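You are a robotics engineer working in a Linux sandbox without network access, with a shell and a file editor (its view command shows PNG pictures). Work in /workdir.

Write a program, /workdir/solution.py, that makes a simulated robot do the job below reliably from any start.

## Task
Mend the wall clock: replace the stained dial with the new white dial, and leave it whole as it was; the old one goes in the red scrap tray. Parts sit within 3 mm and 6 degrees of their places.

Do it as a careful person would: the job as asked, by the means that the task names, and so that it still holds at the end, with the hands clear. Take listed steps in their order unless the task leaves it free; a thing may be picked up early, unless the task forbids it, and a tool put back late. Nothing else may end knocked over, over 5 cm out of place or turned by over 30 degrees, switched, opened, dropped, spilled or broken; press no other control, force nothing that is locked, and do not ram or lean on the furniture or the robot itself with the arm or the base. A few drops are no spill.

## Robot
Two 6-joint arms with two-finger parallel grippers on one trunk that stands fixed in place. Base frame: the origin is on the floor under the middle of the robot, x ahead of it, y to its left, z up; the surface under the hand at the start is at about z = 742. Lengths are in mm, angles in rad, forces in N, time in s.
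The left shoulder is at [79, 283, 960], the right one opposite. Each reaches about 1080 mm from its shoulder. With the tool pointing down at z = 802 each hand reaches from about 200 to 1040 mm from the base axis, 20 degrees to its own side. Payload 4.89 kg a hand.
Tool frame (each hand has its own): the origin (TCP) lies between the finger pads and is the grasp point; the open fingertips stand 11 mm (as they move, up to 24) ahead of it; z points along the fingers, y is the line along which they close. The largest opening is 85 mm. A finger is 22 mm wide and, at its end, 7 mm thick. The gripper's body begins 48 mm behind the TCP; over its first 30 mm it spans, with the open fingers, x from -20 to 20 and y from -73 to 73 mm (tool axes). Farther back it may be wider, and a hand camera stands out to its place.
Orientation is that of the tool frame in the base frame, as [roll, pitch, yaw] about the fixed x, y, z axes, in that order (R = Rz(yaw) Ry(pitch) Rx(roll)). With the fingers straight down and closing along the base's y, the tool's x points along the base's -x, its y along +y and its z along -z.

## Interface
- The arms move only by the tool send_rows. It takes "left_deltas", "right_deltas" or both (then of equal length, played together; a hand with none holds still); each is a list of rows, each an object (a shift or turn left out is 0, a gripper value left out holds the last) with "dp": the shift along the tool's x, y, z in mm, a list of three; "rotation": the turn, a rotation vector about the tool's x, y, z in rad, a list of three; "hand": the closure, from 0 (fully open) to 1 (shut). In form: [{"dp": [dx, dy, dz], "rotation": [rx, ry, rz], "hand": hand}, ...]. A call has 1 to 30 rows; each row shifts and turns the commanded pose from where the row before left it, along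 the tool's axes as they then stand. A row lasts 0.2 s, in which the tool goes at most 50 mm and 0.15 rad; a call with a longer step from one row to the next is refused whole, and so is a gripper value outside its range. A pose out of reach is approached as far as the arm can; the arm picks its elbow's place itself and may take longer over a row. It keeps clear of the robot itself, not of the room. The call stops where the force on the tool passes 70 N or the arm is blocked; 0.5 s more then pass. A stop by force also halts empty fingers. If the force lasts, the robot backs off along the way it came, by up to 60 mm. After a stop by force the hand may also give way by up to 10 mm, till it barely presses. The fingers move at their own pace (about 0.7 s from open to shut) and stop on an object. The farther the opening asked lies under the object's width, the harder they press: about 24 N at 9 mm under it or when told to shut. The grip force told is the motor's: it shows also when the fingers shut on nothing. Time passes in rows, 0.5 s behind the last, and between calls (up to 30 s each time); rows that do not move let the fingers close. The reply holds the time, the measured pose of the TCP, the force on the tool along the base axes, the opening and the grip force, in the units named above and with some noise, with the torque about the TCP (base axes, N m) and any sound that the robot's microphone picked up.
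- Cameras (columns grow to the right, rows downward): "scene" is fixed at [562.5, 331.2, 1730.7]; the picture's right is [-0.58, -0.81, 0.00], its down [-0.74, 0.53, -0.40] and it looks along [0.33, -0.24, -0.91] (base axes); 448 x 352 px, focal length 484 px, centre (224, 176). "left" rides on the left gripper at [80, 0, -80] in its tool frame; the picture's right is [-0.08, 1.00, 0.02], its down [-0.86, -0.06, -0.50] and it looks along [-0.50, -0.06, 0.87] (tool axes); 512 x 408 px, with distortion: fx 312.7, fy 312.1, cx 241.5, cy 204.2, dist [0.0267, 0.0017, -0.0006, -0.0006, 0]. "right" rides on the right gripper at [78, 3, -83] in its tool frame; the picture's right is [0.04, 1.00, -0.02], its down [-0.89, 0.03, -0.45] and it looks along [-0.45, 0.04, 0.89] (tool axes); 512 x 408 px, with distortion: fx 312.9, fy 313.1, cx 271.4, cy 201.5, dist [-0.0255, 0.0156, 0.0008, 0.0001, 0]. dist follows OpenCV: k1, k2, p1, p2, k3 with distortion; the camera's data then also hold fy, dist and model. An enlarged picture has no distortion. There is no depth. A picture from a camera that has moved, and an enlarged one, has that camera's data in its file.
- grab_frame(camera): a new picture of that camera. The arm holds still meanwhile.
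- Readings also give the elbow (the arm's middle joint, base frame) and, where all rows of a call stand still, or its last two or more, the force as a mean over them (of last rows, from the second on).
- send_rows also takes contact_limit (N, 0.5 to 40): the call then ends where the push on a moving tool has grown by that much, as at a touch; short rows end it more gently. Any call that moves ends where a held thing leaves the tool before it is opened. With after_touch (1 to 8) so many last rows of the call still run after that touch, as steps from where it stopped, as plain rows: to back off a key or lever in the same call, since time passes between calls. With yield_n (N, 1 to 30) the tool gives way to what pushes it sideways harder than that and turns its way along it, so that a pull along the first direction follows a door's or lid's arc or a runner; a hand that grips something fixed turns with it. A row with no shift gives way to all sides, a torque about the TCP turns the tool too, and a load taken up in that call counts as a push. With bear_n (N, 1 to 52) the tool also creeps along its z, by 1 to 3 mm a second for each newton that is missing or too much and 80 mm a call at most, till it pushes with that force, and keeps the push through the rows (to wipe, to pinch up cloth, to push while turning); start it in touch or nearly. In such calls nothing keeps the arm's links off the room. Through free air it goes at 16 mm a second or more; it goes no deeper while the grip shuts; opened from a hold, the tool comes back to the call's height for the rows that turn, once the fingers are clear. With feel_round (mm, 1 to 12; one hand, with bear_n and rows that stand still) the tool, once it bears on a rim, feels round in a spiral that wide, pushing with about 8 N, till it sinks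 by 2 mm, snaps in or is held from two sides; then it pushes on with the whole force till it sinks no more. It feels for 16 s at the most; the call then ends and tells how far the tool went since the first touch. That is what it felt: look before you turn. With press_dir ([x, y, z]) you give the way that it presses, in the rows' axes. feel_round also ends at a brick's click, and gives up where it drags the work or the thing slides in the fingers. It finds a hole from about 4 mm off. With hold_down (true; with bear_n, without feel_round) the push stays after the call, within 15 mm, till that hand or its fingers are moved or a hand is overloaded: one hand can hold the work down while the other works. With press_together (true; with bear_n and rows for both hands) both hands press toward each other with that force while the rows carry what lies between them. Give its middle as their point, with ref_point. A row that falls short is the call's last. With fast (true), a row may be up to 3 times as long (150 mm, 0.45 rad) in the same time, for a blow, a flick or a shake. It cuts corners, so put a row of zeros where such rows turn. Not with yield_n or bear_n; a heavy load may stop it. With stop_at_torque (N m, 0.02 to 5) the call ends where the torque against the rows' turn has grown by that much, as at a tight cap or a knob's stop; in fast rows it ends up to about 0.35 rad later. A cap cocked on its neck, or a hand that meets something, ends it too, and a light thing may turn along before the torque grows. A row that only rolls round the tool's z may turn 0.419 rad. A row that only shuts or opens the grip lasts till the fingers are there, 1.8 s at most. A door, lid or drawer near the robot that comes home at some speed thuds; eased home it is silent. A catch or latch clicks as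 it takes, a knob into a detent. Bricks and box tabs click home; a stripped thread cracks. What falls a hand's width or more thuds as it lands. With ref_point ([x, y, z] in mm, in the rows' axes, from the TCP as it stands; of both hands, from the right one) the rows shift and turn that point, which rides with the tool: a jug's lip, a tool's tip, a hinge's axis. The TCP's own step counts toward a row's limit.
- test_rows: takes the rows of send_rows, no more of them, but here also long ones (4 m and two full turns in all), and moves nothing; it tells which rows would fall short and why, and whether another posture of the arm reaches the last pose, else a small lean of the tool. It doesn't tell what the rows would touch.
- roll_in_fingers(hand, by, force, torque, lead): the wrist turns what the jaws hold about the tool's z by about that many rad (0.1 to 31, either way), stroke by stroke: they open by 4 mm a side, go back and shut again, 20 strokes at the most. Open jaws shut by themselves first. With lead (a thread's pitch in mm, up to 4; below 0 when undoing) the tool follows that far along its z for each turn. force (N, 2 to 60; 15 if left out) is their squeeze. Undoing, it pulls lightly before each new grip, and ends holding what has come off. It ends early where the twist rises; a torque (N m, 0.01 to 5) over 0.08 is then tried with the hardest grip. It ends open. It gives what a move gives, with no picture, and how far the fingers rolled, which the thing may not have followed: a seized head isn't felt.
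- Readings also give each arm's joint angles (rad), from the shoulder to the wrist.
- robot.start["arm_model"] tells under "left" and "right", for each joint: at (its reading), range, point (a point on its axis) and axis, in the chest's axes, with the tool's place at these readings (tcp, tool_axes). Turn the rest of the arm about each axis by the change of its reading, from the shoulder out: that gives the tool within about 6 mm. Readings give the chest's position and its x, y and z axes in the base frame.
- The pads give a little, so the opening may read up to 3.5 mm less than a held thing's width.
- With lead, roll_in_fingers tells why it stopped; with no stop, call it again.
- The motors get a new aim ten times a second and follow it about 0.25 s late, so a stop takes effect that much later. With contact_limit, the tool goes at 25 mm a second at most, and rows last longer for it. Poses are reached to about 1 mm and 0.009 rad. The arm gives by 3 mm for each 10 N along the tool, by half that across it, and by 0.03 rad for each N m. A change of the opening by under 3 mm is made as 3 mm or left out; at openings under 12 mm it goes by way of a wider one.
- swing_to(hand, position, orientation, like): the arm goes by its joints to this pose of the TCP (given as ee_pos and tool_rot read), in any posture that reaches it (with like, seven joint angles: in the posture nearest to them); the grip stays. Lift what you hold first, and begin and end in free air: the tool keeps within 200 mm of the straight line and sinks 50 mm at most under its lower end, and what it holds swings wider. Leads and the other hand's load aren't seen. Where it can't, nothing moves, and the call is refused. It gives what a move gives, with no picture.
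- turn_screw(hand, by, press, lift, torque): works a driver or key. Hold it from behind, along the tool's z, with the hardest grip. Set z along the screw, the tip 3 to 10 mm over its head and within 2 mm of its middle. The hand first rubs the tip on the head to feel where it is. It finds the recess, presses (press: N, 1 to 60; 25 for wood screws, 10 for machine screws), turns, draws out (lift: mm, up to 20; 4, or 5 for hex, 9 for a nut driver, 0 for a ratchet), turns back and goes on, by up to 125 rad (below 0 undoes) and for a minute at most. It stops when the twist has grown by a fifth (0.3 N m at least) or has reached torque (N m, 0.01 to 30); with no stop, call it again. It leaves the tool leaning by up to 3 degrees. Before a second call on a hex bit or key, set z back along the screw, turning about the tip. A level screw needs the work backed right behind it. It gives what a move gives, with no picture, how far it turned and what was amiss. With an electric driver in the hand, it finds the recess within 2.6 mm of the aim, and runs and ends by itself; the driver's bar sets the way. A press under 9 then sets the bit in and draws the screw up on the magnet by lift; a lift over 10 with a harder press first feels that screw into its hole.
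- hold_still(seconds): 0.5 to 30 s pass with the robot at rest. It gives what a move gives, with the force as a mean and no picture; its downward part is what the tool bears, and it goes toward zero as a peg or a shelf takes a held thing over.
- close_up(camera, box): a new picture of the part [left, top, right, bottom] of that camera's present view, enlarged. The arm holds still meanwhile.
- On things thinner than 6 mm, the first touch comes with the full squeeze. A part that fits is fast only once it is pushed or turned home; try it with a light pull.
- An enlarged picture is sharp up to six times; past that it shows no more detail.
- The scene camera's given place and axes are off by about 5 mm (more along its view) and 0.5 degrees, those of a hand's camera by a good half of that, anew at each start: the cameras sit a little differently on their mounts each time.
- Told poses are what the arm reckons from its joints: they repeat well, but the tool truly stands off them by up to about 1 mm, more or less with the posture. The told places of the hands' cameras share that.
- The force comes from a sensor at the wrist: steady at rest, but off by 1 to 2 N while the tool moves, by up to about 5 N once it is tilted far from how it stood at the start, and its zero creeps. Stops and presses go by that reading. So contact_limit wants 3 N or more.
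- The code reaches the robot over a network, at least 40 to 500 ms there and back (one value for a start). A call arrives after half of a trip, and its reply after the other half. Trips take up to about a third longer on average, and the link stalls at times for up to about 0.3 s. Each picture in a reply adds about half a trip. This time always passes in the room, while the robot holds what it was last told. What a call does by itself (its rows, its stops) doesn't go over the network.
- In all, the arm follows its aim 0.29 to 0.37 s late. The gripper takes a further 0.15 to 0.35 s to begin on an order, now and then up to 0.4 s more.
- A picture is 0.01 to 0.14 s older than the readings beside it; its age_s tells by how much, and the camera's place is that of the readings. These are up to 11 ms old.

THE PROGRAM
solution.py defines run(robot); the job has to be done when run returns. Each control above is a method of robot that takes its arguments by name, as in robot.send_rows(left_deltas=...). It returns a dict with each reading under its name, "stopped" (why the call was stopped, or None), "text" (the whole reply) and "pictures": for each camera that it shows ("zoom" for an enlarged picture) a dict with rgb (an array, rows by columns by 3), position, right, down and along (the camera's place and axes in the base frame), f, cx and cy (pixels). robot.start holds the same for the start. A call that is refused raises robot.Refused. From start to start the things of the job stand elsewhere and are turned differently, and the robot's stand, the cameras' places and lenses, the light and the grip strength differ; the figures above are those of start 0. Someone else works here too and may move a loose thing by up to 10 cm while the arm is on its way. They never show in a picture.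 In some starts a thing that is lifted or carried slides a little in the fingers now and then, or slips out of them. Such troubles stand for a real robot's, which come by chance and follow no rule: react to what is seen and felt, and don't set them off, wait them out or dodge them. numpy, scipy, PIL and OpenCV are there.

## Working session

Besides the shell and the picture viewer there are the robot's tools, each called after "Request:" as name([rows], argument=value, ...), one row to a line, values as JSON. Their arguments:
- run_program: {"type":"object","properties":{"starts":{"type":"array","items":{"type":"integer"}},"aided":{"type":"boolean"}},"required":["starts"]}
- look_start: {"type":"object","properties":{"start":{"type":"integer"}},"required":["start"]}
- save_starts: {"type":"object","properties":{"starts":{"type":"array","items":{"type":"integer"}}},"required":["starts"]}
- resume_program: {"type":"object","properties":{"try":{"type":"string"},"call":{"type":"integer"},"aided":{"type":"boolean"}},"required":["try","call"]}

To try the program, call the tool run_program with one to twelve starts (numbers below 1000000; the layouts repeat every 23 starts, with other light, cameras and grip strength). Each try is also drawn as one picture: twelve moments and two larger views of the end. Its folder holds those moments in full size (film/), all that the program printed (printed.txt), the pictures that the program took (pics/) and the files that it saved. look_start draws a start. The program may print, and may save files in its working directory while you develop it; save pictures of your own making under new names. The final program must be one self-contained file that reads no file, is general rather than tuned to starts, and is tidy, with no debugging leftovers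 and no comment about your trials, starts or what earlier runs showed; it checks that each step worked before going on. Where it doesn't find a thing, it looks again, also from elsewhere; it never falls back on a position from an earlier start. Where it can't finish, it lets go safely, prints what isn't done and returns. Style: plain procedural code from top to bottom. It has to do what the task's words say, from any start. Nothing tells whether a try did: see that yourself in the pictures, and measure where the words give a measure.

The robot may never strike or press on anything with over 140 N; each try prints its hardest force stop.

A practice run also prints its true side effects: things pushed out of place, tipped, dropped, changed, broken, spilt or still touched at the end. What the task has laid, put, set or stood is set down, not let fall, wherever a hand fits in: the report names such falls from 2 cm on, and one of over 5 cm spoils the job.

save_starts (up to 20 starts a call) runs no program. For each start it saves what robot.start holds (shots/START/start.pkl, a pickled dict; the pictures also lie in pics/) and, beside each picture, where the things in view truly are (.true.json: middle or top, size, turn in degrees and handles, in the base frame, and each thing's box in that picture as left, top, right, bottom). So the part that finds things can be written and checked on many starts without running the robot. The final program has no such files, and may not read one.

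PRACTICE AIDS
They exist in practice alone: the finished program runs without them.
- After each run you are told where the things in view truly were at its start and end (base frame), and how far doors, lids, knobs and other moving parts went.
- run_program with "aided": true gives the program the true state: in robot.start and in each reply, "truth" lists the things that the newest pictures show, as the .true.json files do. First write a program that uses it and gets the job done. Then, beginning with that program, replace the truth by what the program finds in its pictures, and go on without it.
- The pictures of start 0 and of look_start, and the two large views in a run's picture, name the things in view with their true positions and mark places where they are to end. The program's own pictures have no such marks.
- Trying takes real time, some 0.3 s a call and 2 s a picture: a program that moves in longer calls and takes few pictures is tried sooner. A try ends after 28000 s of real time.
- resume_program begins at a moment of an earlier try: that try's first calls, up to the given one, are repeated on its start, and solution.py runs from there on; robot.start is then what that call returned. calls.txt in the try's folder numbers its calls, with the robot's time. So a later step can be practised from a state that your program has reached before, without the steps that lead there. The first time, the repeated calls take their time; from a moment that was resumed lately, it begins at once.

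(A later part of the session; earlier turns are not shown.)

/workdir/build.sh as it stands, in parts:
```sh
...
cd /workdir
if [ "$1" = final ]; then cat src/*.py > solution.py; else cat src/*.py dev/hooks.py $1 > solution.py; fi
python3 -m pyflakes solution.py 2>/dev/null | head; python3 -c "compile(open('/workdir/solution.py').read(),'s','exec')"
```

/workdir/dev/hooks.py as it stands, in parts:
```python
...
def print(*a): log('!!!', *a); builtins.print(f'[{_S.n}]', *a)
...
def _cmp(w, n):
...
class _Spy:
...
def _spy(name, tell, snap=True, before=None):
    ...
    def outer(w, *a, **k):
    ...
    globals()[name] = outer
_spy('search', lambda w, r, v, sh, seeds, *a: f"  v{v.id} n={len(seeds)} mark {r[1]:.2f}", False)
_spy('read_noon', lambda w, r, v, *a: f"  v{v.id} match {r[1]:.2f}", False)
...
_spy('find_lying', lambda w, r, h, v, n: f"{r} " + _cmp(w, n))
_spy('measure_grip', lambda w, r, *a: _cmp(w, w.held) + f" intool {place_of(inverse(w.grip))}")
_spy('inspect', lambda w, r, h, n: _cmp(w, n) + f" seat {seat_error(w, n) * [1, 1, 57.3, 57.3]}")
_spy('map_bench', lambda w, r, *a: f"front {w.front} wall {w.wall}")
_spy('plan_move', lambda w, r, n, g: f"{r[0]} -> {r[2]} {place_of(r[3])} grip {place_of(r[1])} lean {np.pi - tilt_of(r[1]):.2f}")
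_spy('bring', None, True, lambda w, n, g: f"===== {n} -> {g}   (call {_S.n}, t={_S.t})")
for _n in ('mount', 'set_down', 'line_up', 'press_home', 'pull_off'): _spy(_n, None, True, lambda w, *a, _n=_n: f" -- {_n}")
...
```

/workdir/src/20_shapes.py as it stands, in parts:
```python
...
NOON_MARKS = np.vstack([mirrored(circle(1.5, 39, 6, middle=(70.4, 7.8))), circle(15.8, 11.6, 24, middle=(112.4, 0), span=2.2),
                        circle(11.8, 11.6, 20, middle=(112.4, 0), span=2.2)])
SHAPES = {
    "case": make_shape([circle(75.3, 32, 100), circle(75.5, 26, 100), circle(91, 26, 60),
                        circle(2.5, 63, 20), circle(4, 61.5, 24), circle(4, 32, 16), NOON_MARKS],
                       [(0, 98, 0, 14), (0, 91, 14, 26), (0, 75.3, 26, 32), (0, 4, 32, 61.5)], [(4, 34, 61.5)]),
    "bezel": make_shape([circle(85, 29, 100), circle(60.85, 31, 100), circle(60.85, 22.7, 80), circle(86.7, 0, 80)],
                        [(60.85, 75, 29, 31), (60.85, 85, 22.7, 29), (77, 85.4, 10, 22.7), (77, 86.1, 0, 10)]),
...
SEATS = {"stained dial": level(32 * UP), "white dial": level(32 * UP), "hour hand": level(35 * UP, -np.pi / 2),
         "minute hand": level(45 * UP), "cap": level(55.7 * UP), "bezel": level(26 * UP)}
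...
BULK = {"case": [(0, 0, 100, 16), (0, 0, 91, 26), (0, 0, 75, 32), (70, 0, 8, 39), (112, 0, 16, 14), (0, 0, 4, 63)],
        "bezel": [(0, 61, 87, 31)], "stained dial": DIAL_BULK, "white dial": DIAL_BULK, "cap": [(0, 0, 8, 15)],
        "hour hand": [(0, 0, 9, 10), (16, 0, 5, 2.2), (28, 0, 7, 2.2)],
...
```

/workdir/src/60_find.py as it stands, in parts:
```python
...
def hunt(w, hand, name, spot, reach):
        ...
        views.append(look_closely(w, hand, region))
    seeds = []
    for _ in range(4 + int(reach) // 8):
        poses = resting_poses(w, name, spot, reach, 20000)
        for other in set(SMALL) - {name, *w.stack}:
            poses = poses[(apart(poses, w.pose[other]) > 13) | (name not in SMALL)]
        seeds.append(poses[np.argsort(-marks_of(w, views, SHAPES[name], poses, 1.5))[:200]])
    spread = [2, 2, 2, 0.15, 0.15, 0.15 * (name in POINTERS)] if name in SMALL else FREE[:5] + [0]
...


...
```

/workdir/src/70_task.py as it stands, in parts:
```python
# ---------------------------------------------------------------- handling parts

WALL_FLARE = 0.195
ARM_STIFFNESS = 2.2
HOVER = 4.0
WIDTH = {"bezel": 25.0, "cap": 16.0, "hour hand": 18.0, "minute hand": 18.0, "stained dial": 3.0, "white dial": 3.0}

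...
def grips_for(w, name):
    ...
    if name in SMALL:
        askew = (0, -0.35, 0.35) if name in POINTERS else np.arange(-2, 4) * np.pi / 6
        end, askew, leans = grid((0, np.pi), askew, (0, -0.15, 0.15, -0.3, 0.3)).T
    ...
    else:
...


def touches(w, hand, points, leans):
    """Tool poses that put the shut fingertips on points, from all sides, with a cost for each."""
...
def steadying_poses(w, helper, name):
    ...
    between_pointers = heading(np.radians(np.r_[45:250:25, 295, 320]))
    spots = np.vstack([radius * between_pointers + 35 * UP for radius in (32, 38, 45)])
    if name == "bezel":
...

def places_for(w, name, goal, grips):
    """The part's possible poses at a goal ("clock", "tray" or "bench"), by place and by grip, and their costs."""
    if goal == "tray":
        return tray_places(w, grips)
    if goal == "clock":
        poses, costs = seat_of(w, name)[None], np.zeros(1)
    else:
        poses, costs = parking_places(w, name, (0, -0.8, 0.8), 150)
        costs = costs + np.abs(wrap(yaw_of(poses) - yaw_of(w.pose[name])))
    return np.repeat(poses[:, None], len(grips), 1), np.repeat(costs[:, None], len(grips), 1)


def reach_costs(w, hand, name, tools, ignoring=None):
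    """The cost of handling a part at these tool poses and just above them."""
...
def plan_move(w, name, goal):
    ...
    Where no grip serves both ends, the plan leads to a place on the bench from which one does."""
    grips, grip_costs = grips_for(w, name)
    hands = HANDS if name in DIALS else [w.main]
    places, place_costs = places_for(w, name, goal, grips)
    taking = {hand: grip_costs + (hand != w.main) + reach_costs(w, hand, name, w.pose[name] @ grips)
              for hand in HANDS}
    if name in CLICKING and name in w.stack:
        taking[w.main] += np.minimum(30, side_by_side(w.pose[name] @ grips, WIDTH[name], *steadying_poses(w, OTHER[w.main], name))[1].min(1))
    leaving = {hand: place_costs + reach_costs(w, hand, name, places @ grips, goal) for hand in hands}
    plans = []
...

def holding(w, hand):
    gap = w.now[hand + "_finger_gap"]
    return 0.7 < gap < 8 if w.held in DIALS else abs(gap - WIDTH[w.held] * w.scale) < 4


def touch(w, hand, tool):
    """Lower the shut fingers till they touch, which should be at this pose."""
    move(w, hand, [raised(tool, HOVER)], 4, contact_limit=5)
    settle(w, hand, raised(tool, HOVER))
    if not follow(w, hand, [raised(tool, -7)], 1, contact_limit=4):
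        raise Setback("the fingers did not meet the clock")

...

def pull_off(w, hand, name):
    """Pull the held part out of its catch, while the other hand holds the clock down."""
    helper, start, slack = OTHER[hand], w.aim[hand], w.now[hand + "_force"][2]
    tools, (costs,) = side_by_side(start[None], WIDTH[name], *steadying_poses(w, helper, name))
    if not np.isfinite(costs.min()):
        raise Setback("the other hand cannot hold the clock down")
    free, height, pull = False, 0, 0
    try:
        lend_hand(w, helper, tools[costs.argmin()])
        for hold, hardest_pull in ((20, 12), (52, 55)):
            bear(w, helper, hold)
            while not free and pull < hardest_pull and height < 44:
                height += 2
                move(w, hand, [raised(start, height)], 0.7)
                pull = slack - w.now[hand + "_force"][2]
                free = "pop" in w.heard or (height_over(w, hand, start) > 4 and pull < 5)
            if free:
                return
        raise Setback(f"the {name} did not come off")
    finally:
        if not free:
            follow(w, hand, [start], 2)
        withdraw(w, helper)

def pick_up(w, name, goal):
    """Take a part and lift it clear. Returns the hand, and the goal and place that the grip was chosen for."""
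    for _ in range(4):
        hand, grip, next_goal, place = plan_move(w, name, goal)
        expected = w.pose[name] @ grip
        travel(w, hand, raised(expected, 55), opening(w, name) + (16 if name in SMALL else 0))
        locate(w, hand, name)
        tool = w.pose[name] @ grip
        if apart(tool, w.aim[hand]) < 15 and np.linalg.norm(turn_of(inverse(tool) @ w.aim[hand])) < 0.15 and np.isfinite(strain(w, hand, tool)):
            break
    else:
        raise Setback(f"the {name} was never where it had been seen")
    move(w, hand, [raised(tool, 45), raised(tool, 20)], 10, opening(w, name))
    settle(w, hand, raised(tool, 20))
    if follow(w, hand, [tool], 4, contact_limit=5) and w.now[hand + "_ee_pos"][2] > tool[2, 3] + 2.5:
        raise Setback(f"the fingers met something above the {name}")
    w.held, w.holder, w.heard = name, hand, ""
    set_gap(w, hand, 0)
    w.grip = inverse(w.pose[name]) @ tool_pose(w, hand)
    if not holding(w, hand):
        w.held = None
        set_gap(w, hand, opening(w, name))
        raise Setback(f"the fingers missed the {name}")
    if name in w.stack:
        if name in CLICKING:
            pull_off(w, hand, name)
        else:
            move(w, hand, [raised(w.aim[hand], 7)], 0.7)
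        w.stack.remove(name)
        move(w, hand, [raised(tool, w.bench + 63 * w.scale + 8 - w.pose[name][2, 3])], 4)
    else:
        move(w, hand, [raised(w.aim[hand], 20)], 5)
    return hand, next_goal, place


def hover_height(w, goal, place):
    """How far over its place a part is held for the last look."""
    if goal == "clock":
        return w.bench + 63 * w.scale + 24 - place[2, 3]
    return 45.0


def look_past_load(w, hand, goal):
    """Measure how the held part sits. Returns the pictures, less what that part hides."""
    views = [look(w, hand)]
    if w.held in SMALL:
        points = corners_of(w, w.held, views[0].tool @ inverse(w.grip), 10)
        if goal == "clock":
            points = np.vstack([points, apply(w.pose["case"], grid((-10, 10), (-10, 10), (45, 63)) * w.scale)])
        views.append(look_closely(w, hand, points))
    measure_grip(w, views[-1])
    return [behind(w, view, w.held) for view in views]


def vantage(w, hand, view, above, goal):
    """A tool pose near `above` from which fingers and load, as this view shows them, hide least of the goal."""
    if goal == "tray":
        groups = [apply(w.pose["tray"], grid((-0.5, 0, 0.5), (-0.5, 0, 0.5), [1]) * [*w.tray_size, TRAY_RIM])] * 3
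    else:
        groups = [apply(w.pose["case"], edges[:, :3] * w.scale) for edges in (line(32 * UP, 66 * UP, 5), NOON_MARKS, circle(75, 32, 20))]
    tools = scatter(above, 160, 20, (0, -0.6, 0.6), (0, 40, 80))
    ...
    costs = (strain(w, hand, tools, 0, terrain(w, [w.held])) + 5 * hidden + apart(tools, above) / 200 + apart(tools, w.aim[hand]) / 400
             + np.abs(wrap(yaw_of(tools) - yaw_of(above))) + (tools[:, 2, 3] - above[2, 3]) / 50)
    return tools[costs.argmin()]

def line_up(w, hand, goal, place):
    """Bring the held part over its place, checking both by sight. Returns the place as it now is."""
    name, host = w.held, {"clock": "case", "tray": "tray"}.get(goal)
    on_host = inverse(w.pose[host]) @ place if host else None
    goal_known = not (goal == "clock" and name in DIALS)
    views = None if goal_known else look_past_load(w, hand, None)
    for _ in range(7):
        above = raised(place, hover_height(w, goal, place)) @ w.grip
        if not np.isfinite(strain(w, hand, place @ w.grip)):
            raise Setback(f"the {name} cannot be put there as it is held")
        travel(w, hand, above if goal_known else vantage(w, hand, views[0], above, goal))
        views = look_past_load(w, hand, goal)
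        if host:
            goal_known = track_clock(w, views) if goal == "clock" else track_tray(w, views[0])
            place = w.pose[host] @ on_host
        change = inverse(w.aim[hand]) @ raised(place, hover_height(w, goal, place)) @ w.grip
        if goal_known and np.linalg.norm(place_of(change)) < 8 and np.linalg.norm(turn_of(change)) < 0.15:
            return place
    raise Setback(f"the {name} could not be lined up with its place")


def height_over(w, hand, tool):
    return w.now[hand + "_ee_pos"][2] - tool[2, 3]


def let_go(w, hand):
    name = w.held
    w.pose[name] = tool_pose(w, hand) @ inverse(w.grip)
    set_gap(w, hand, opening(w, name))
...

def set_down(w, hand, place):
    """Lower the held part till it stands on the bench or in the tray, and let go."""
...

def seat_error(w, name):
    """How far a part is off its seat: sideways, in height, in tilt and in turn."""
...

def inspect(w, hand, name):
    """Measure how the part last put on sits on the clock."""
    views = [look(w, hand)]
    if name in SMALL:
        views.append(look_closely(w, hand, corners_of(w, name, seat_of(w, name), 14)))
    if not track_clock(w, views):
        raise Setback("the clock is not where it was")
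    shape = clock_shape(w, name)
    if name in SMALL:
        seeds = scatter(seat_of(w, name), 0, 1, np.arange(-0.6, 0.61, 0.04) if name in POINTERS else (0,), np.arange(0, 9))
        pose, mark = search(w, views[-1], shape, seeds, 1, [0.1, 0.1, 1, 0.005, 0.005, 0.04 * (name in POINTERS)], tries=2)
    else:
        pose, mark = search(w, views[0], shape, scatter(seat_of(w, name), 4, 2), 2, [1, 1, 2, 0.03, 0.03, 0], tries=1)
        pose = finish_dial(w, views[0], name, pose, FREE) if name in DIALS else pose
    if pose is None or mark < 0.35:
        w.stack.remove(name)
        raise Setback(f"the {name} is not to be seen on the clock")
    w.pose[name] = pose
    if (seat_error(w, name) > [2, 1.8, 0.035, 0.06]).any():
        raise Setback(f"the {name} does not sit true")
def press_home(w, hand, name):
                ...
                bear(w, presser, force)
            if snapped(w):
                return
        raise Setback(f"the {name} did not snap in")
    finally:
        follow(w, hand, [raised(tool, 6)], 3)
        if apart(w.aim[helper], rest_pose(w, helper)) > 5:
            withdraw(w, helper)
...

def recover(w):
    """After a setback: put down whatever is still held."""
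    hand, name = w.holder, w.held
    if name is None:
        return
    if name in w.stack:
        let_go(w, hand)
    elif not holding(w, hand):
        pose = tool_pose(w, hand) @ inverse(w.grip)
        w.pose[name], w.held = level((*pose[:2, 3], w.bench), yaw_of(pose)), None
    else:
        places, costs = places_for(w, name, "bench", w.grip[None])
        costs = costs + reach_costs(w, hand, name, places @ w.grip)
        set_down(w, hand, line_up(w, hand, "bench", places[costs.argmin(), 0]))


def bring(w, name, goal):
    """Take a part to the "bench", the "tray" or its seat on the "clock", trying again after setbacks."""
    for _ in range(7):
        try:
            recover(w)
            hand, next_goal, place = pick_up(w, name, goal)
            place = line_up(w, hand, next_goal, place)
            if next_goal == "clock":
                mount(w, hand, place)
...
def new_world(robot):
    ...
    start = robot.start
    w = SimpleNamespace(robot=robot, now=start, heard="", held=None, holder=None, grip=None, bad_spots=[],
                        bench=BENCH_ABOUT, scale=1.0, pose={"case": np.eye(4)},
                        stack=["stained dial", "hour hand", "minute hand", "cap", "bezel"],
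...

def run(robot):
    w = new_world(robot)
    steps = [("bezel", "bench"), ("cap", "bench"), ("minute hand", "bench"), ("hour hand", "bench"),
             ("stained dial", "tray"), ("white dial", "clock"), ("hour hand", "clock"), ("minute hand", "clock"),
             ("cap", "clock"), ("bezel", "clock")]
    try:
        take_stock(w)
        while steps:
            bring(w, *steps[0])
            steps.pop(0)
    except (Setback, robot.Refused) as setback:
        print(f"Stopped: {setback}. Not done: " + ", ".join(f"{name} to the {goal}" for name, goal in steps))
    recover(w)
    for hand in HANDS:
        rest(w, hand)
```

```bash
cd /workdir && python3 - <<'E'
import sys; sys.path.insert(0,'tools')
from sub import *
sub('src/60_find.py','''    seeds = []
    for _ in range(4 + int(reach) // 8):
        poses = resting_poses(w, name, spot, reach, 20000)
        for other in set(SMALL) - {name, *w.stack}:
            poses = poses[(apart(poses, w.pose[other]) > 13) | (name not in SMALL)]
''','''    lookalikes = [other for kind in (SMALL, DIALS) for other in kind if name in kind and other != name]
    seeds, hub = [scatter(seat_of(w, name), 0, 1, np.arange(0, 6.28, 0.1))], level(5 * UP)
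    for _ in range(4 + int(reach) // 8):
        poses = resting_poses(w, name, spot, reach, 20000)
        for other in lookalikes:
            poses = poses[np.linalg.norm(place_of(poses @ hub) - place_of(w.pose[other] @ hub), axis=1) > 13]
''')
s=open('src/70_task.py').read()
a=s.index('def holding(')
plan=s[:a].rstrip('\n')+'\n\n\n'
open('src/70_plan.py','w').write(plan.replace('handling parts','choosing grips and places').replace('ARM_STIFFNESS = 2.2\n',''))
open('src/80_task.py','w').write('# ---------------------------------------------------------------- handling parts\n\nARM_STIFFNESS = 2.2\n\n\n'+s[a:]+'\n')
import os; os.remove('src/70_task.py')
P='src/70_plan.py'; T='src/80_task.py'
sub(P,'''np.arange(-2, 4) * np.pi / 6''','''np.arange(-2, 4) * np.pi / 6''')
sub(P,'''def touches(w, hand''','''def tumbled_grips(w, name):
    """The ways to hold a small part that lies any way up: across its hub or by the hub's two ends."""
    pose, tip = w.pose[name], tip_length(WIDTH[name])
    askew = np.r_[np.arange(16) * np.pi / 8, np.arctan2(pose[2, 1], pose[2, 0]) + np.array([0, np.pi])]
    middles = np.vstack([level(5 * UP * w.scale, askew),
                         frame(BULK[name][0][3] / 2 * UP * w.scale, [(np.pi / 2, 0, 0), (-np.pi / 2, 0, 0)])])
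    swing, along, deep = grid(np.arange(0, 6.28, np.pi / 20), (-7, -3, 0, 3, 7), (0, 3.4)).T
    grips = np.vstack(middles[:, None] @ frame(turn=np.outer(swing, [0, 1, 0])) @ frame(np.c_[along, 0 * deep, deep - tip]))
    costs = np.tile(np.abs(along) / 5 + (deep == 0), len(middles)) + 2 * (np.pi - tilt_of(pose @ grips))
    blade = apply(inverse(grips), blade_of(SHAPES[name])[:, :3] * w.scale)
    on_blade = ((np.abs(blade[..., 0]) < 12) & (np.abs(blade[..., 1]) > 8) & (blade[..., 2] < tip + 0.7)).any(1)
    good = ~on_blade & (tilt_of(pose @ grips) > np.pi - 1.15) & (np.abs((pose @ grips)[:, 2, 1]) < 0.5)
    return grips[good], costs[good]


def crowding(w, name, tools):
    """A cost for each tool pose by how much of the gripper, closing on a part, would be inside other things or near them."""
    shut, wide = WIDTH[name] * w.scale / 2, opening(w, name) / 2
    across = np.linspace(shut + 3, wide + 7, 5)
    points = apply(tools, np.vstack([gripper_points(2 * wide), grid(np.linspace(-11, 11, 5), np.r_[across, -across], tip_length(2 * shut) - np.array([0, 8]))]))
    inside, near = ((points[..., 2] < terrain(w, [name], points[..., :2], margin)).sum(1) for margin in (0, 2.5))
    return np.where(inside < 16, inside + near / 5, np.inf)


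def standing(w, name, grips):
    """By grip: the pose over the ground, as upright as the tool can lean, in which a part is let go; and its cost."""
    leaning = FINGERS_DOWN @ frame(turn=np.outer(np.arange(-0.6, 0.95, 0.1), [0, 1, 0]))
    poses = np.vstack([np.tile(np.eye(4), (1, len(grips), 1, 1)), leaning[:, None] @ inverse(grips)])
    poses[..., :3, 3] = 0
    tools = poses @ grips
    lowest = np.minimum(apply(poses, hull_of(w, name))[..., 2].min(-1), apply(tools, gripper_points(WIDTH[name]))[..., 2].min(-1) - 0.5)
    costs = np.where(tools[..., 2, 2] < -0.55, 6 * tilt_of(poses) - lowest / 2, np.inf)
    return raised(poses, -lowest)[costs.argmin(0), np.arange(len(grips))], costs.min(0)


def touches(w, hand''')
sub(P,'for radius in (32, 38, 45)])','for radius in (27, 33, 42)])')
swap(P,'places_for','''
def places_for(w, name, goal, grips):
    """The part's possible poses at a goal ("clock", "tray" or "bench"), by place and by grip, and their costs."""
    if goal == "tray":
        return tray_places(w, grips)
    if goal == "clock":
        return np.tile(seat_of(w, name), (1, len(grips), 1, 1)), np.zeros((1, len(grips)))
    tumbled = tilt_of(w.pose[name]) > 0.7
    spots, spot_costs = parking_places(w, name, np.arange(8) * np.pi / 4 if tumbled else (0, -0.8, 0.8), 160)
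    spot_costs += 0 if tumbled else np.abs(wrap(yaw_of(spots) - yaw_of(w.pose[name])))
    poses, costs = standing(w, name, grips)
    return spots[:, None] @ poses, spot_costs[:, None] + costs
''')
sub(P,'''    grips, grip_costs = grips_for(w, name)
    hands = HANDS if name in DIALS else [w.main]
    places, place_costs = places_for(w, name, goal, grips)
    taking = {hand: grip_costs + (hand != w.main) + reach_costs(w, hand, name, w.pose[name] @ grips)
              for hand in HANDS}
    if name in CLICKING and name in w.stack:
        taking[w.main] += np.minimum(30, side_by_side(w.pose[name] @ grips, WIDTH[name], *steadying_poses(w, OTHER[w.main], name))[1].min(1))
''','''    grips, grip_costs = tumbled_grips(w, name) if name in SMALL and whereabouts(w, name) == "astray" else grips_for(w, name)
    here = grip_costs + crowding(w, name, w.pose[name] @ grips) + w.setbacks * w.dice.random(len(grips))
    best = np.argsort(here + standing(w, name, grips)[1])[:440]
    grips, grip_costs, tools = grips[best], grip_costs[best], w.pose[name] @ grips[best]
    hands = HANDS if name in DIALS else [w.main]
    places, place_costs = places_for(w, name, goal, grips)
    taking = {hand: here[best] + (hand != w.main) + (strain(w, hand, tools) + strain(w, hand, raised(tools, 60))) / 2 for hand in HANDS}
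    if name in CLICKING and name in w.stack:
        taking[w.main] += side_by_side(tools, WIDTH[name], *steadying_poses(w, OTHER[w.main], name))[1].min(1)
''')
swap(T,'holding','''
def holding(w, hand):
    """Whether the fingers stand as far apart as the part in hand is wide."""
    gap = w.now[hand + "_finger_gap"]
    width = BULK[w.held][0][3] if abs(w.grip[2, 1]) > 0.7 else WIDTH[w.held]
    return 0.7 < gap < 8 if w.held in DIALS else abs(gap - width * w.scale) < 4


def height_over(w, hand, tool):
    return w.now[hand + "_ee_pos"][2] - tool[2, 3]
''')
sub(T,'''def height_over(w, hand, tool):
    return w.now[hand + "_ee_pos"][2] - tool[2, 3]


def let_go''','def let_go')
swap(T,'pull_off','''
def pull_off(w, hand, name):
    """Pull the held part out of its catch, harder each time, while the other hand holds the clock down."""
    helper, start, slack = OTHER[hand], w.aim[hand], w.now[hand + "_force"][2]
    tools, (costs,) = side_by_side(start[None], WIDTH[name], *steadying_poses(w, helper, name))
    if not np.isfinite(costs.min()):
        raise Setback("the other hand cannot hold the clock down")
    free = False
    try:
        lend_hand(w, helper, tools[costs.argmin()])
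        for hold, stretch in ((20, 5), (30, 9), (45, 14), (52, 20)) if name == "bezel" else ((25, 8), (52, 20), (52, 37)):
            bear(w, helper, hold)
            move(w, hand, [raised(start, stretch)], 2)
            free = "pop" in w.heard or (height_over(w, hand, start) > 4 and slack - w.now[hand + "_force"][2] < 5)
            if free:
                return
        raise Setback(f"the {name} did not come off")
    finally:
        if not free:
            set_gap(w, hand, opening(w, name))
        withdraw(w, helper)
''')
swap(T,'pick_up','''
def pick_up(w, name, goal):
    """Take a part and lift it clear. Returns the hand, and the goal and place that the grip was chosen for."""
    for _ in range(4):
        hand, grip, next_goal, place = plan_move(w, name, goal)
        expected, was = w.pose[name] @ grip, whereabouts(w, name)
        travel(w, hand, raised(expected, 55), opening(w, name) + (16 if name in SMALL else 0))
        locate(w, hand, name)
        tool = w.pose[name] @ grip
        if whereabouts(w, name) != was:
            raise Setback(f"the {name} does not lie as it did")
        if apart(tool, expected) < 15 and np.linalg.norm(turn_of(inverse(tool) @ expected)) < 0.15 and np.isfinite(strain(w, hand, tool)):
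            break
    else:
        raise Setback(f"the {name} was never where it had been seen")
    if not np.allclose(w.aim[hand], raised(expected, 55)):
        travel(w, hand, raised(tool, 55), opening(w, name))
    move(w, hand, [raised(tool, 45), raised(tool, 20)], 10, opening(w, name))
    settle(w, hand, raised(tool, 20))
    if follow(w, hand, [tool], 4, contact_limit=5) and height_over(w, hand, tool) > 2.5:
        raise Setback(f"the fingers met something above the {name}")
    w.held, w.holder, w.heard = name, hand, ""
    set_gap(w, hand, 0)
    w.grip = inverse(w.pose[name]) @ tool_pose(w, hand)
    if not holding(w, hand):
        let_go(w, hand)
        raise Setback(f"the fingers missed the {name}")
    if name in w.stack:
        if name in CLICKING:
            pull_off(w, hand, name)
        else:
            move(w, hand, [raised(w.aim[hand], 7)], 0.7)
        w.stack.remove(name)
        del w.fitted[len(w.stack):]
        move(w, hand, [raised(tool, max(height_over(w, hand, tool) + 2, post_top(w) + 8 - w.pose[name][2, 3]))], 4)
    else:
        move(w, hand, [raised(w.aim[hand], 20)], 4)
    return hand, next_goal, place


def post_top(w):
    return w.bench + 63 * w.scale
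''')
swap(T,'hover_height','''
def hover_pose(w, goal, place):
    """Where the tool holds a part for the last look before it goes down to its place."""
    return raised(place, post_top(w) + 24 - place[2, 3] if goal == "clock" else 45) @ w.grip
''')
swap(T,'look_past_load','''
def look_past_load(w, hand, goal):
    """Measure how the held part sits. Returns the pictures, less what that part hides."""
    if not holding(w, hand):
        raise Setback(f"the {w.held} is no longer in the fingers")
    views = [look(w, hand)]
    post = apply(w.pose["case"], grid((-10, 10), (-10, 10), (45, 63)) * w.scale)
    if w.held in SMALL:
        points = corners_of(w, w.held, views[0].tool @ inverse(w.grip), 10)
        views.append(look_closely(w, hand, np.vstack([points, post]) if goal == "clock" else points))
    if not measure_grip(w, views[-1]) and goal == "clock":
        raise Setback(f"the {w.held} is not to be seen in the fingers")
    views = [behind(w, view, w.held) for view in views]
    if goal == "clock" and not w.stack and in_sight(w, views[0], w.pose["case"], NOON_MARKS) > 0.7:
        points = np.vstack([post, apply(w.pose["case"], NOON_MARKS[:, :3] * w.scale)])
        views.append(behind(w, look_closely(w, hand, points), w.held))
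    return views
''')
sub(T,'''             + np.abs(wrap(yaw_of(tools) - yaw_of(above))) + (tools[:, 2, 3] - above[2, 3]) / 50)''','''             + np.abs(wrap(yaw_of(tools) - yaw_of(above))) + (tools[:, 2, 3] - above[2, 3]) / 50 + (apart(tools, w.aim[hand]) < 15))''')
swap(T,'line_up','''
def line_up(w, hand, goal, place):
    """Bring the held part over its place, checking both by sight. Returns the place as it now is."""
    name, host = w.held, {"clock": "case", "tray": "tray"}.get(goal)
    on_host = inverse(w.pose[host]) @ place if host else None
    goal_known, views = True, None
    if goal == "clock" and name in DIALS:
        goal_known = w.clock_known = False
        views = look_past_load(w, hand, None)
    for _ in range(7):
        above = hover_pose(w, goal, place)
        if not np.isfinite(strain(w, hand, place @ w.grip)):
            raise Setback(f"the {name} cannot be put there as it is held")
        travel(w, hand, above if goal_known else vantage(w, hand, views[0], above, goal))
        views = look_past_load(w, hand, goal)
        if host:
            goal_known = track_clock(w, views) if goal == "clock" else track_tray(w, views[0])
            place = w.pose[host] @ on_host
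        change = inverse(w.aim[hand]) @ hover_pose(w, goal, place)
        if goal_known and np.linalg.norm(place_of(change)) < 8 and np.linalg.norm(turn_of(change)) < 0.15:
            return place
    raise Setback(f"the {name} could not be lined up with its place")


def fingertips_level(w, tool):
    """The height of the gripper's lowest point while it holds its part at this pose."""
    return apply(tool, gripper_points(WIDTH[w.held] * w.scale))[:, 2].min()
''')
swap(T,'set_down','''
def set_down(w, hand, goal, place):
    """Lower the held part till it stands on the bench or in the tray, and let go."""
    name, ground = w.held, w.bench + TRAY_FLOOR * (goal == "tray")
    tool = line_up(w, hand, goal, place) @ w.grip
    tool = raised(tool, max(0, ground - fingertips_level(w, tool)))
    move(w, hand, [raised(tool, 40)], 6)
    touched = follow(w, hand, [raised(tool, 4)], 4, contact_limit=4) or follow(w, hand, [raised(tool, -6)], 0.8, contact_limit=3)
    if not touched or not holding(w, hand) or height_over(w, hand, tool) > 2.2 + w.setbacks + 2 * (name not in SMALL):
        w.bad_spots.append(place)
        raise Setback(f"the {name} did not come to stand at the right height")
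    let_go(w, hand)
    pose = w.pose[name] if tilt_of(w.pose[name]) > 0.3 else level(place_of(w.pose[name]), yaw_of(w.pose[name]))
    w.pose[name] = raised(pose, ground - apply(pose, hull_of(w, name))[:, 2].min())
    locate(w, hand, name)
''')
swap(T,'seat_error','''
def sits_true(w, name):
    """Whether a part is on its seat: sideways, in height, in tilt and, unless it is round, in turn."""
    off = inverse(seat_of(w, name)) @ w.pose[name]
    return np.hypot(*off[:2, 3]) < 2 and abs(off[2, 3]) < 2 and tilt_of(off) < 0.035 and (name in CLICKING or abs(yaw_of(off)) < 0.06)
''')
swap(T,'inspect','''
def inspect(w, hand, name):
    """Measure how the part last put on sits on the clock."""
    locate(w, hand, "case")
    shape, seat, view = clock_shape(w, name), seat_of(w, name), w.last_view[hand]
    if name in SMALL:
        view = look_closely(w, hand, corners_of(w, name, seat, 14))
        seeds = scatter(seat, 0, 1, np.arange(-0.6, 0.61, 0.04) if name in POINTERS else (0,), np.arange(0, 9))
        pose, mark = search(w, [view], shape, seeds, 1, [0.2, 0.2, 1, 0.005, 0.005, 0.04 * (name in POINTERS)], tries=2)
    else:
        pose, mark = search(w, [view], shape, scatter(seat, 4, 2), 2, [1, 1, 2, 0.03, 0.03, 0], tries=1)
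    pose = confirmed(w, [view], name, pose, mark, FREE)
    if pose is None:
        w.lost = w.stack.pop()
        raise Setback(f"the {name} is not to be seen on the clock")
    w.pose[name] = pose
    if not sits_true(w, name):
        raise Setback(f"the {name} does not sit true")
''')
sub(T,'''            if snapped(w):
                return
        raise Setback(f"the {name} did not snap in")
''','''            if snapped(w):
                return
        follow(w, hand, [raised(w.aim[hand], -5)], 0.7)
        if not snapped(w):
            raise Setback(f"the {name} did not snap in")
''')
swap(T,'mount','''
def lower_to_seat(w, hand, place):
    """Lower the held part over the post. Returns whether it came to bear at the height of its seat."""
    name, tool = w.held, place @ w.grip
    if fingertips_level(w, tool) < place[2, 3] + 0.3:
        raise Setback(f"the fingers reach below the {name}")
    entry = 9 if name == "bezel" else post_top(w) + 3 - place[2, 3]
    move(w, hand, [raised(tool, height_over(w, hand, tool) - 5)], 4)
    move(w, hand, [raised(tool, entry)], 4, contact_limit=6)
    settle(w, hand, raised(tool, entry))
    w.heard = ""
    if name in CLICKING:
        touched = follow(w, hand, [raised(tool, -7)], 0.8, contact_limit=8)
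    else:
        touched = (all(follow(w, hand, [raised(tool, 2)], step, contact_limit=6) for step in (1.6, 0.8, 0.8))
                   or follow(w, hand, [raised(tool, -4)], 0.5, contact_limit=3))
    return touched and holding(w, hand) and abs(height_over(w, hand, tool)) < 2.5


def mount(w, hand):
    """Put the held part on its seat, check how it sits, and press it home if it clicks on."""
    name = w.held
    for twist in (0, 0.03, -0.03):
        place = line_up(w, hand, "clock", seat_of(w, name) @ level((0, 0, 0), twist * (name in DIALS)))
        if lower_to_seat(w, hand, place):
            break
        move(w, hand, [hover_pose(w, "clock", place)], 3)
    else:
        raise Setback(f"the {name} did not go down to its seat")
    let_go(w, hand)
    w.pose[name] = seat_of(w, name)
    w.stack.append(name)
    inspect(w, hand, name)
    if name in CLICKING and not snapped(w):
        press_home(w, hand, name)
    w.fitted.append(name)


# ---------------------------------------------------------------- the job
''')
sub(T,'the job\n\n\ndef','the job\n\ndef')
swap(T,'recover','''
def recover(w):
    """After a setback: put down whatever is still held, and find again whatever has gone missing."""
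    hand, name = w.holder, w.held
    if name in w.stack:
        w.held = None
    elif name and holding(w, hand):
        places, costs = places_for(w, name, "bench", w.grip[None])
        costs = costs + reach_costs(w, hand, name, places @ w.grip)
        set_down(w, hand, "bench", places[costs.argmin(), 0])
    elif name:
        w.pose[name], w.held, w.lost = tool_pose(w, hand) @ inverse(w.grip), None, name
    if w.lost:
        if not find_again(w, hand, w.lost):
            raise Setback(f"the {w.lost} was not found")
        w.lost = None
    if not w.clock_known and not strays(w):
        locate(w, w.main, "case")


def strays(w):
    """The parts that lie neither on their seats nor flat on the ground, the topmost first."""
    return sorted((name for name in SEATS if whereabouts(w, name) == "astray"), key=lambda name: -w.pose[name][2, 3])
''')
swap(T,'bring','''
def steps_left(w):
    """What is still to be done as things now stand: pairs of a part and where it has to go."""
    good = 0
    while good < len(w.fitted) and sits_true(w, w.fitted[good]):
        good += 1
    off = strays(w) + w.stack[good:][::-1] + ["stained dial"] * (whereabouts(w, "stained dial") == "bench")
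    if off == w.stack[good:] == MENDED[good:good + 1]:
        off = []
    return [(name, "tray" if name == "stained dial" else "bench") for name in off] + [(name, "clock") for name in MENDED[good:]]


def look_over(w):
    """A last look at the clock and into the tray."""
    for name in ("case", "tray"):
        spot = place_of(w.pose[name])
        hand = min(HANDS, key=lambda each: np.linalg.norm(spot - w.shoulder[each]))
        go_and_see(w, hand, spot, 240)
        locate(w, hand, name)
    locate(w, hand, "stained dial")


def mend(w):
    """Do step after step, each chosen anew from how things stand, and try again after setbacks."""
    for _ in range(50):
        try:
            recover(w)
            for name, goal in steps_left(w)[:1]:
                hand, goal, place = pick_up(w, name, goal)
                if goal == "clock":
                    mount(w, hand)
                else:
                    set_down(w, hand, goal, place)
                w.setbacks = 0
            if not steps_left(w):
                look_over(w)
            if not steps_left(w):
                return
        except Setback as setback:
            print(f"Setback: {setback}")
            w.setbacks += 1
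            if w.setbacks > 6:
                break
    raise Setback("there were too many setbacks")


def stand_clear(w):
    """Put down what is still in the fingers, right where it is, and take both arms back."""
    if w.held and w.held not in w.stack:
        hand = w.holder
        follow(w, hand, [raised(w.aim[hand], w.bench - fingertips_level(w, w.aim[hand]))], 4, contact_limit=4)
        set_gap(w, hand, opening(w, w.held))
    w.held = None
    for hand in HANDS:
        follow(w, hand, route(w, hand, rest_pose(w, hand), w.now[hand + "_finger_gap"]), 30)
''')
sub(T,'''grip=None, bad_spots=[],
                        bench=BENCH_ABOUT, scale=1.0, pose={"case": np.eye(4)},''','''grip=None, lost=None,
                        bad_spots=[], setbacks=0, dice=np.random.default_rng(0), clutter=np.zeros(MAP_CELLS.shape[:2]),
                        bench=BENCH_ABOUT, scale=1.0, pose={"case": np.eye(4)}, clock_known=True, fitted=[],''')
swap(T,'run','''
def run(robot):
    w, stock_taken = new_world(robot), False
    try:
        take_stock(w)
        stock_taken = True
        mend(w)
        print("The clock is mended and the stained dial lies in the tray.")
    except (Setback, robot.Refused) as setback:
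        left = ", ".join(f"{name} to the {goal}" for name, goal in steps_left(w)) if stock_taken else "everything"
        print(f"Stopped: {setback}. Not done: {left or 'the last check'}.")
    finally:
        stand_clear(w)
''')
sub('dev/hooks.py','''f"  v{v.id} n={len(seeds)}''','''f"  v{v[0].id} n={len(seeds)}''')
sub('dev/hooks.py',''' + f" seat {seat_error(w, n) * [1, 1, 57.3, 57.3]}")''',''')
_spy('find_again', lambda w, r, h, n: f"{r} {whereabouts(w, n)} " + _cmp(w, n))
_spy('hunt', lambda w, r, h, n, s, reach: f"{reach} v{r[2][0].id} mark {r[1]:.2f} at {place_of(r[0])} tilt {np.degrees(tilt_of(r[0])):.0f}")
_spy('lower_to_seat', lambda w, r, h, p: f"{bool(r)} over {height_over(w, h, p @ w.grip):.1f}")
_spy('read_pointers', None)''')
sub('dev/hooks.py',"_spy('bring', None","_spy('pick_up', None")
sub('dev/hooks.py',"lambda w, r, *a: _cmp(w, w.held) + f\" intool","lambda w, r, *a: f'{r} ' + _cmp(w, w.held) + f\" intool")
E
./build.sh; cd dev; python3 t2.py | sed 's/\[bezel[^c]*c/[B c/; s/at\[[^]]*\]//g'
```

```text
0 [B c1.8 lean0.9 room19  dir90 span727] cap l bench -0.1; [cap l [854.  44.] c7.7 lean-0.6 room18  dir105 span781] stain l tray 0.0; white r clock 0.4; 6.7s
1 [B c2.2 lean0.9 room19  dir75 span778] cap l bench -0.1; [cap l [890. 165.] c8.4 lean-0.6 room15  dir75 span766] stain l tray 0.0; white l bench 0.0; white l clock 0.0; 9.3s
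2 [B c2.5 lean1.0 room18  dir-90 span692] cap r bench -0.1; [cap r [821. -47.] c8.5 lean-0.6 room15  dir-105 span743] stain l tray 0.0; white r clock 0.0; 6.4s
3 [B c2.6 lean1.0 room18  dir90 span758] cap l bench -0.1; [cap l [849. 141.] c8.2 lean-0.6 room15  dir90 span766] stain l tray 0.0; white l clock 0.0; 6.4s
4 [B c1.9 lean0.9 room20  dir90 span749] cap l bench -0.1; [cap l [841. 129.] c7.3 lean-0.6 room19  dir75 span715] stain l tray 0.0; white r bench 0.0; white l clock 0.0; 10.1s
5 [B c2.7 lean1.1 room19  dir90 span698] cap l bench -0.1; [cap l [769. 165.] c8.7 lean-0.6 room14  dir105 span750] stain l tray 0.0; white l clock 0.4; 6.4s
6 [B c2.4 lean1.0 room19  dir90 span707] cap l bench -0.1; [cap l [803. 122.] c8.7 lean-0.6 room14  dir105 span765] stain l tray 0.0; white l clock 0.0; 6.6s
7 [B c1.9 lean-0.7 room17  dir75 span760] cap l bench -0.1; [cap l [847. 167.] c7.3 lean-0.6 room19  dir75 span739] stain l tray 0.0; white r clock 0.0; 6.4s
8 [B c1.9 lean0.9 room20  dir90 span735] cap l bench -0.1; [cap l [803. 170.] c7.9 lean-0.6 room18  dir105 span785] stain l tray 0.0; white l clock 0.0; 6.5s
9 [B c2.3 lean1.0 room19  dir90 span704] cap l bench -0.3; [cap l [737. 224.] c8.0 lean-0.6 room16  dir105 span763] stain l tray 0.0; white l clock 0.0; 6.6s
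10 [B c2.7 lean1.1 room19  dir90 span712] cap l bench -0.1; [cap l [722. 254.] c8.2 lean-0.6 room15  dir75 span692] stain l tray 0.0; white l clock 0.0; 6.5s
11 [B c2.4 lean1.0 room19  dir90 span774] cap l bench -0.1; [cap l [806. 245.] c7.5 lean-0.6 room17  dir75 span753] stain l tray 0.0; white l clock 0.0; 6.4s
```

```bash
cd /workdir && wc -l src/*.py && cat build.sh
```

```text
   86 src/10_base.py
  129 src/20_shapes.py
  267 src/30_vision.py
  137 src/40_map.py
  176 src/50_motion.py
  347 src/60_find.py
  169 src/70_plan.py
  417 src/80_task.py
 1728 total
#!/bin/sh
cd /workdir
if [ "$1" = final ]; then cat src/*.py > solution.py; else cat src/*.py dev/hooks.py $1 > solution.py; fi
python3 -m pyflakes solution.py 2>/dev/null | head; python3 -c "compile(open('/workdir/solution.py').read(),'s','exec')"
```

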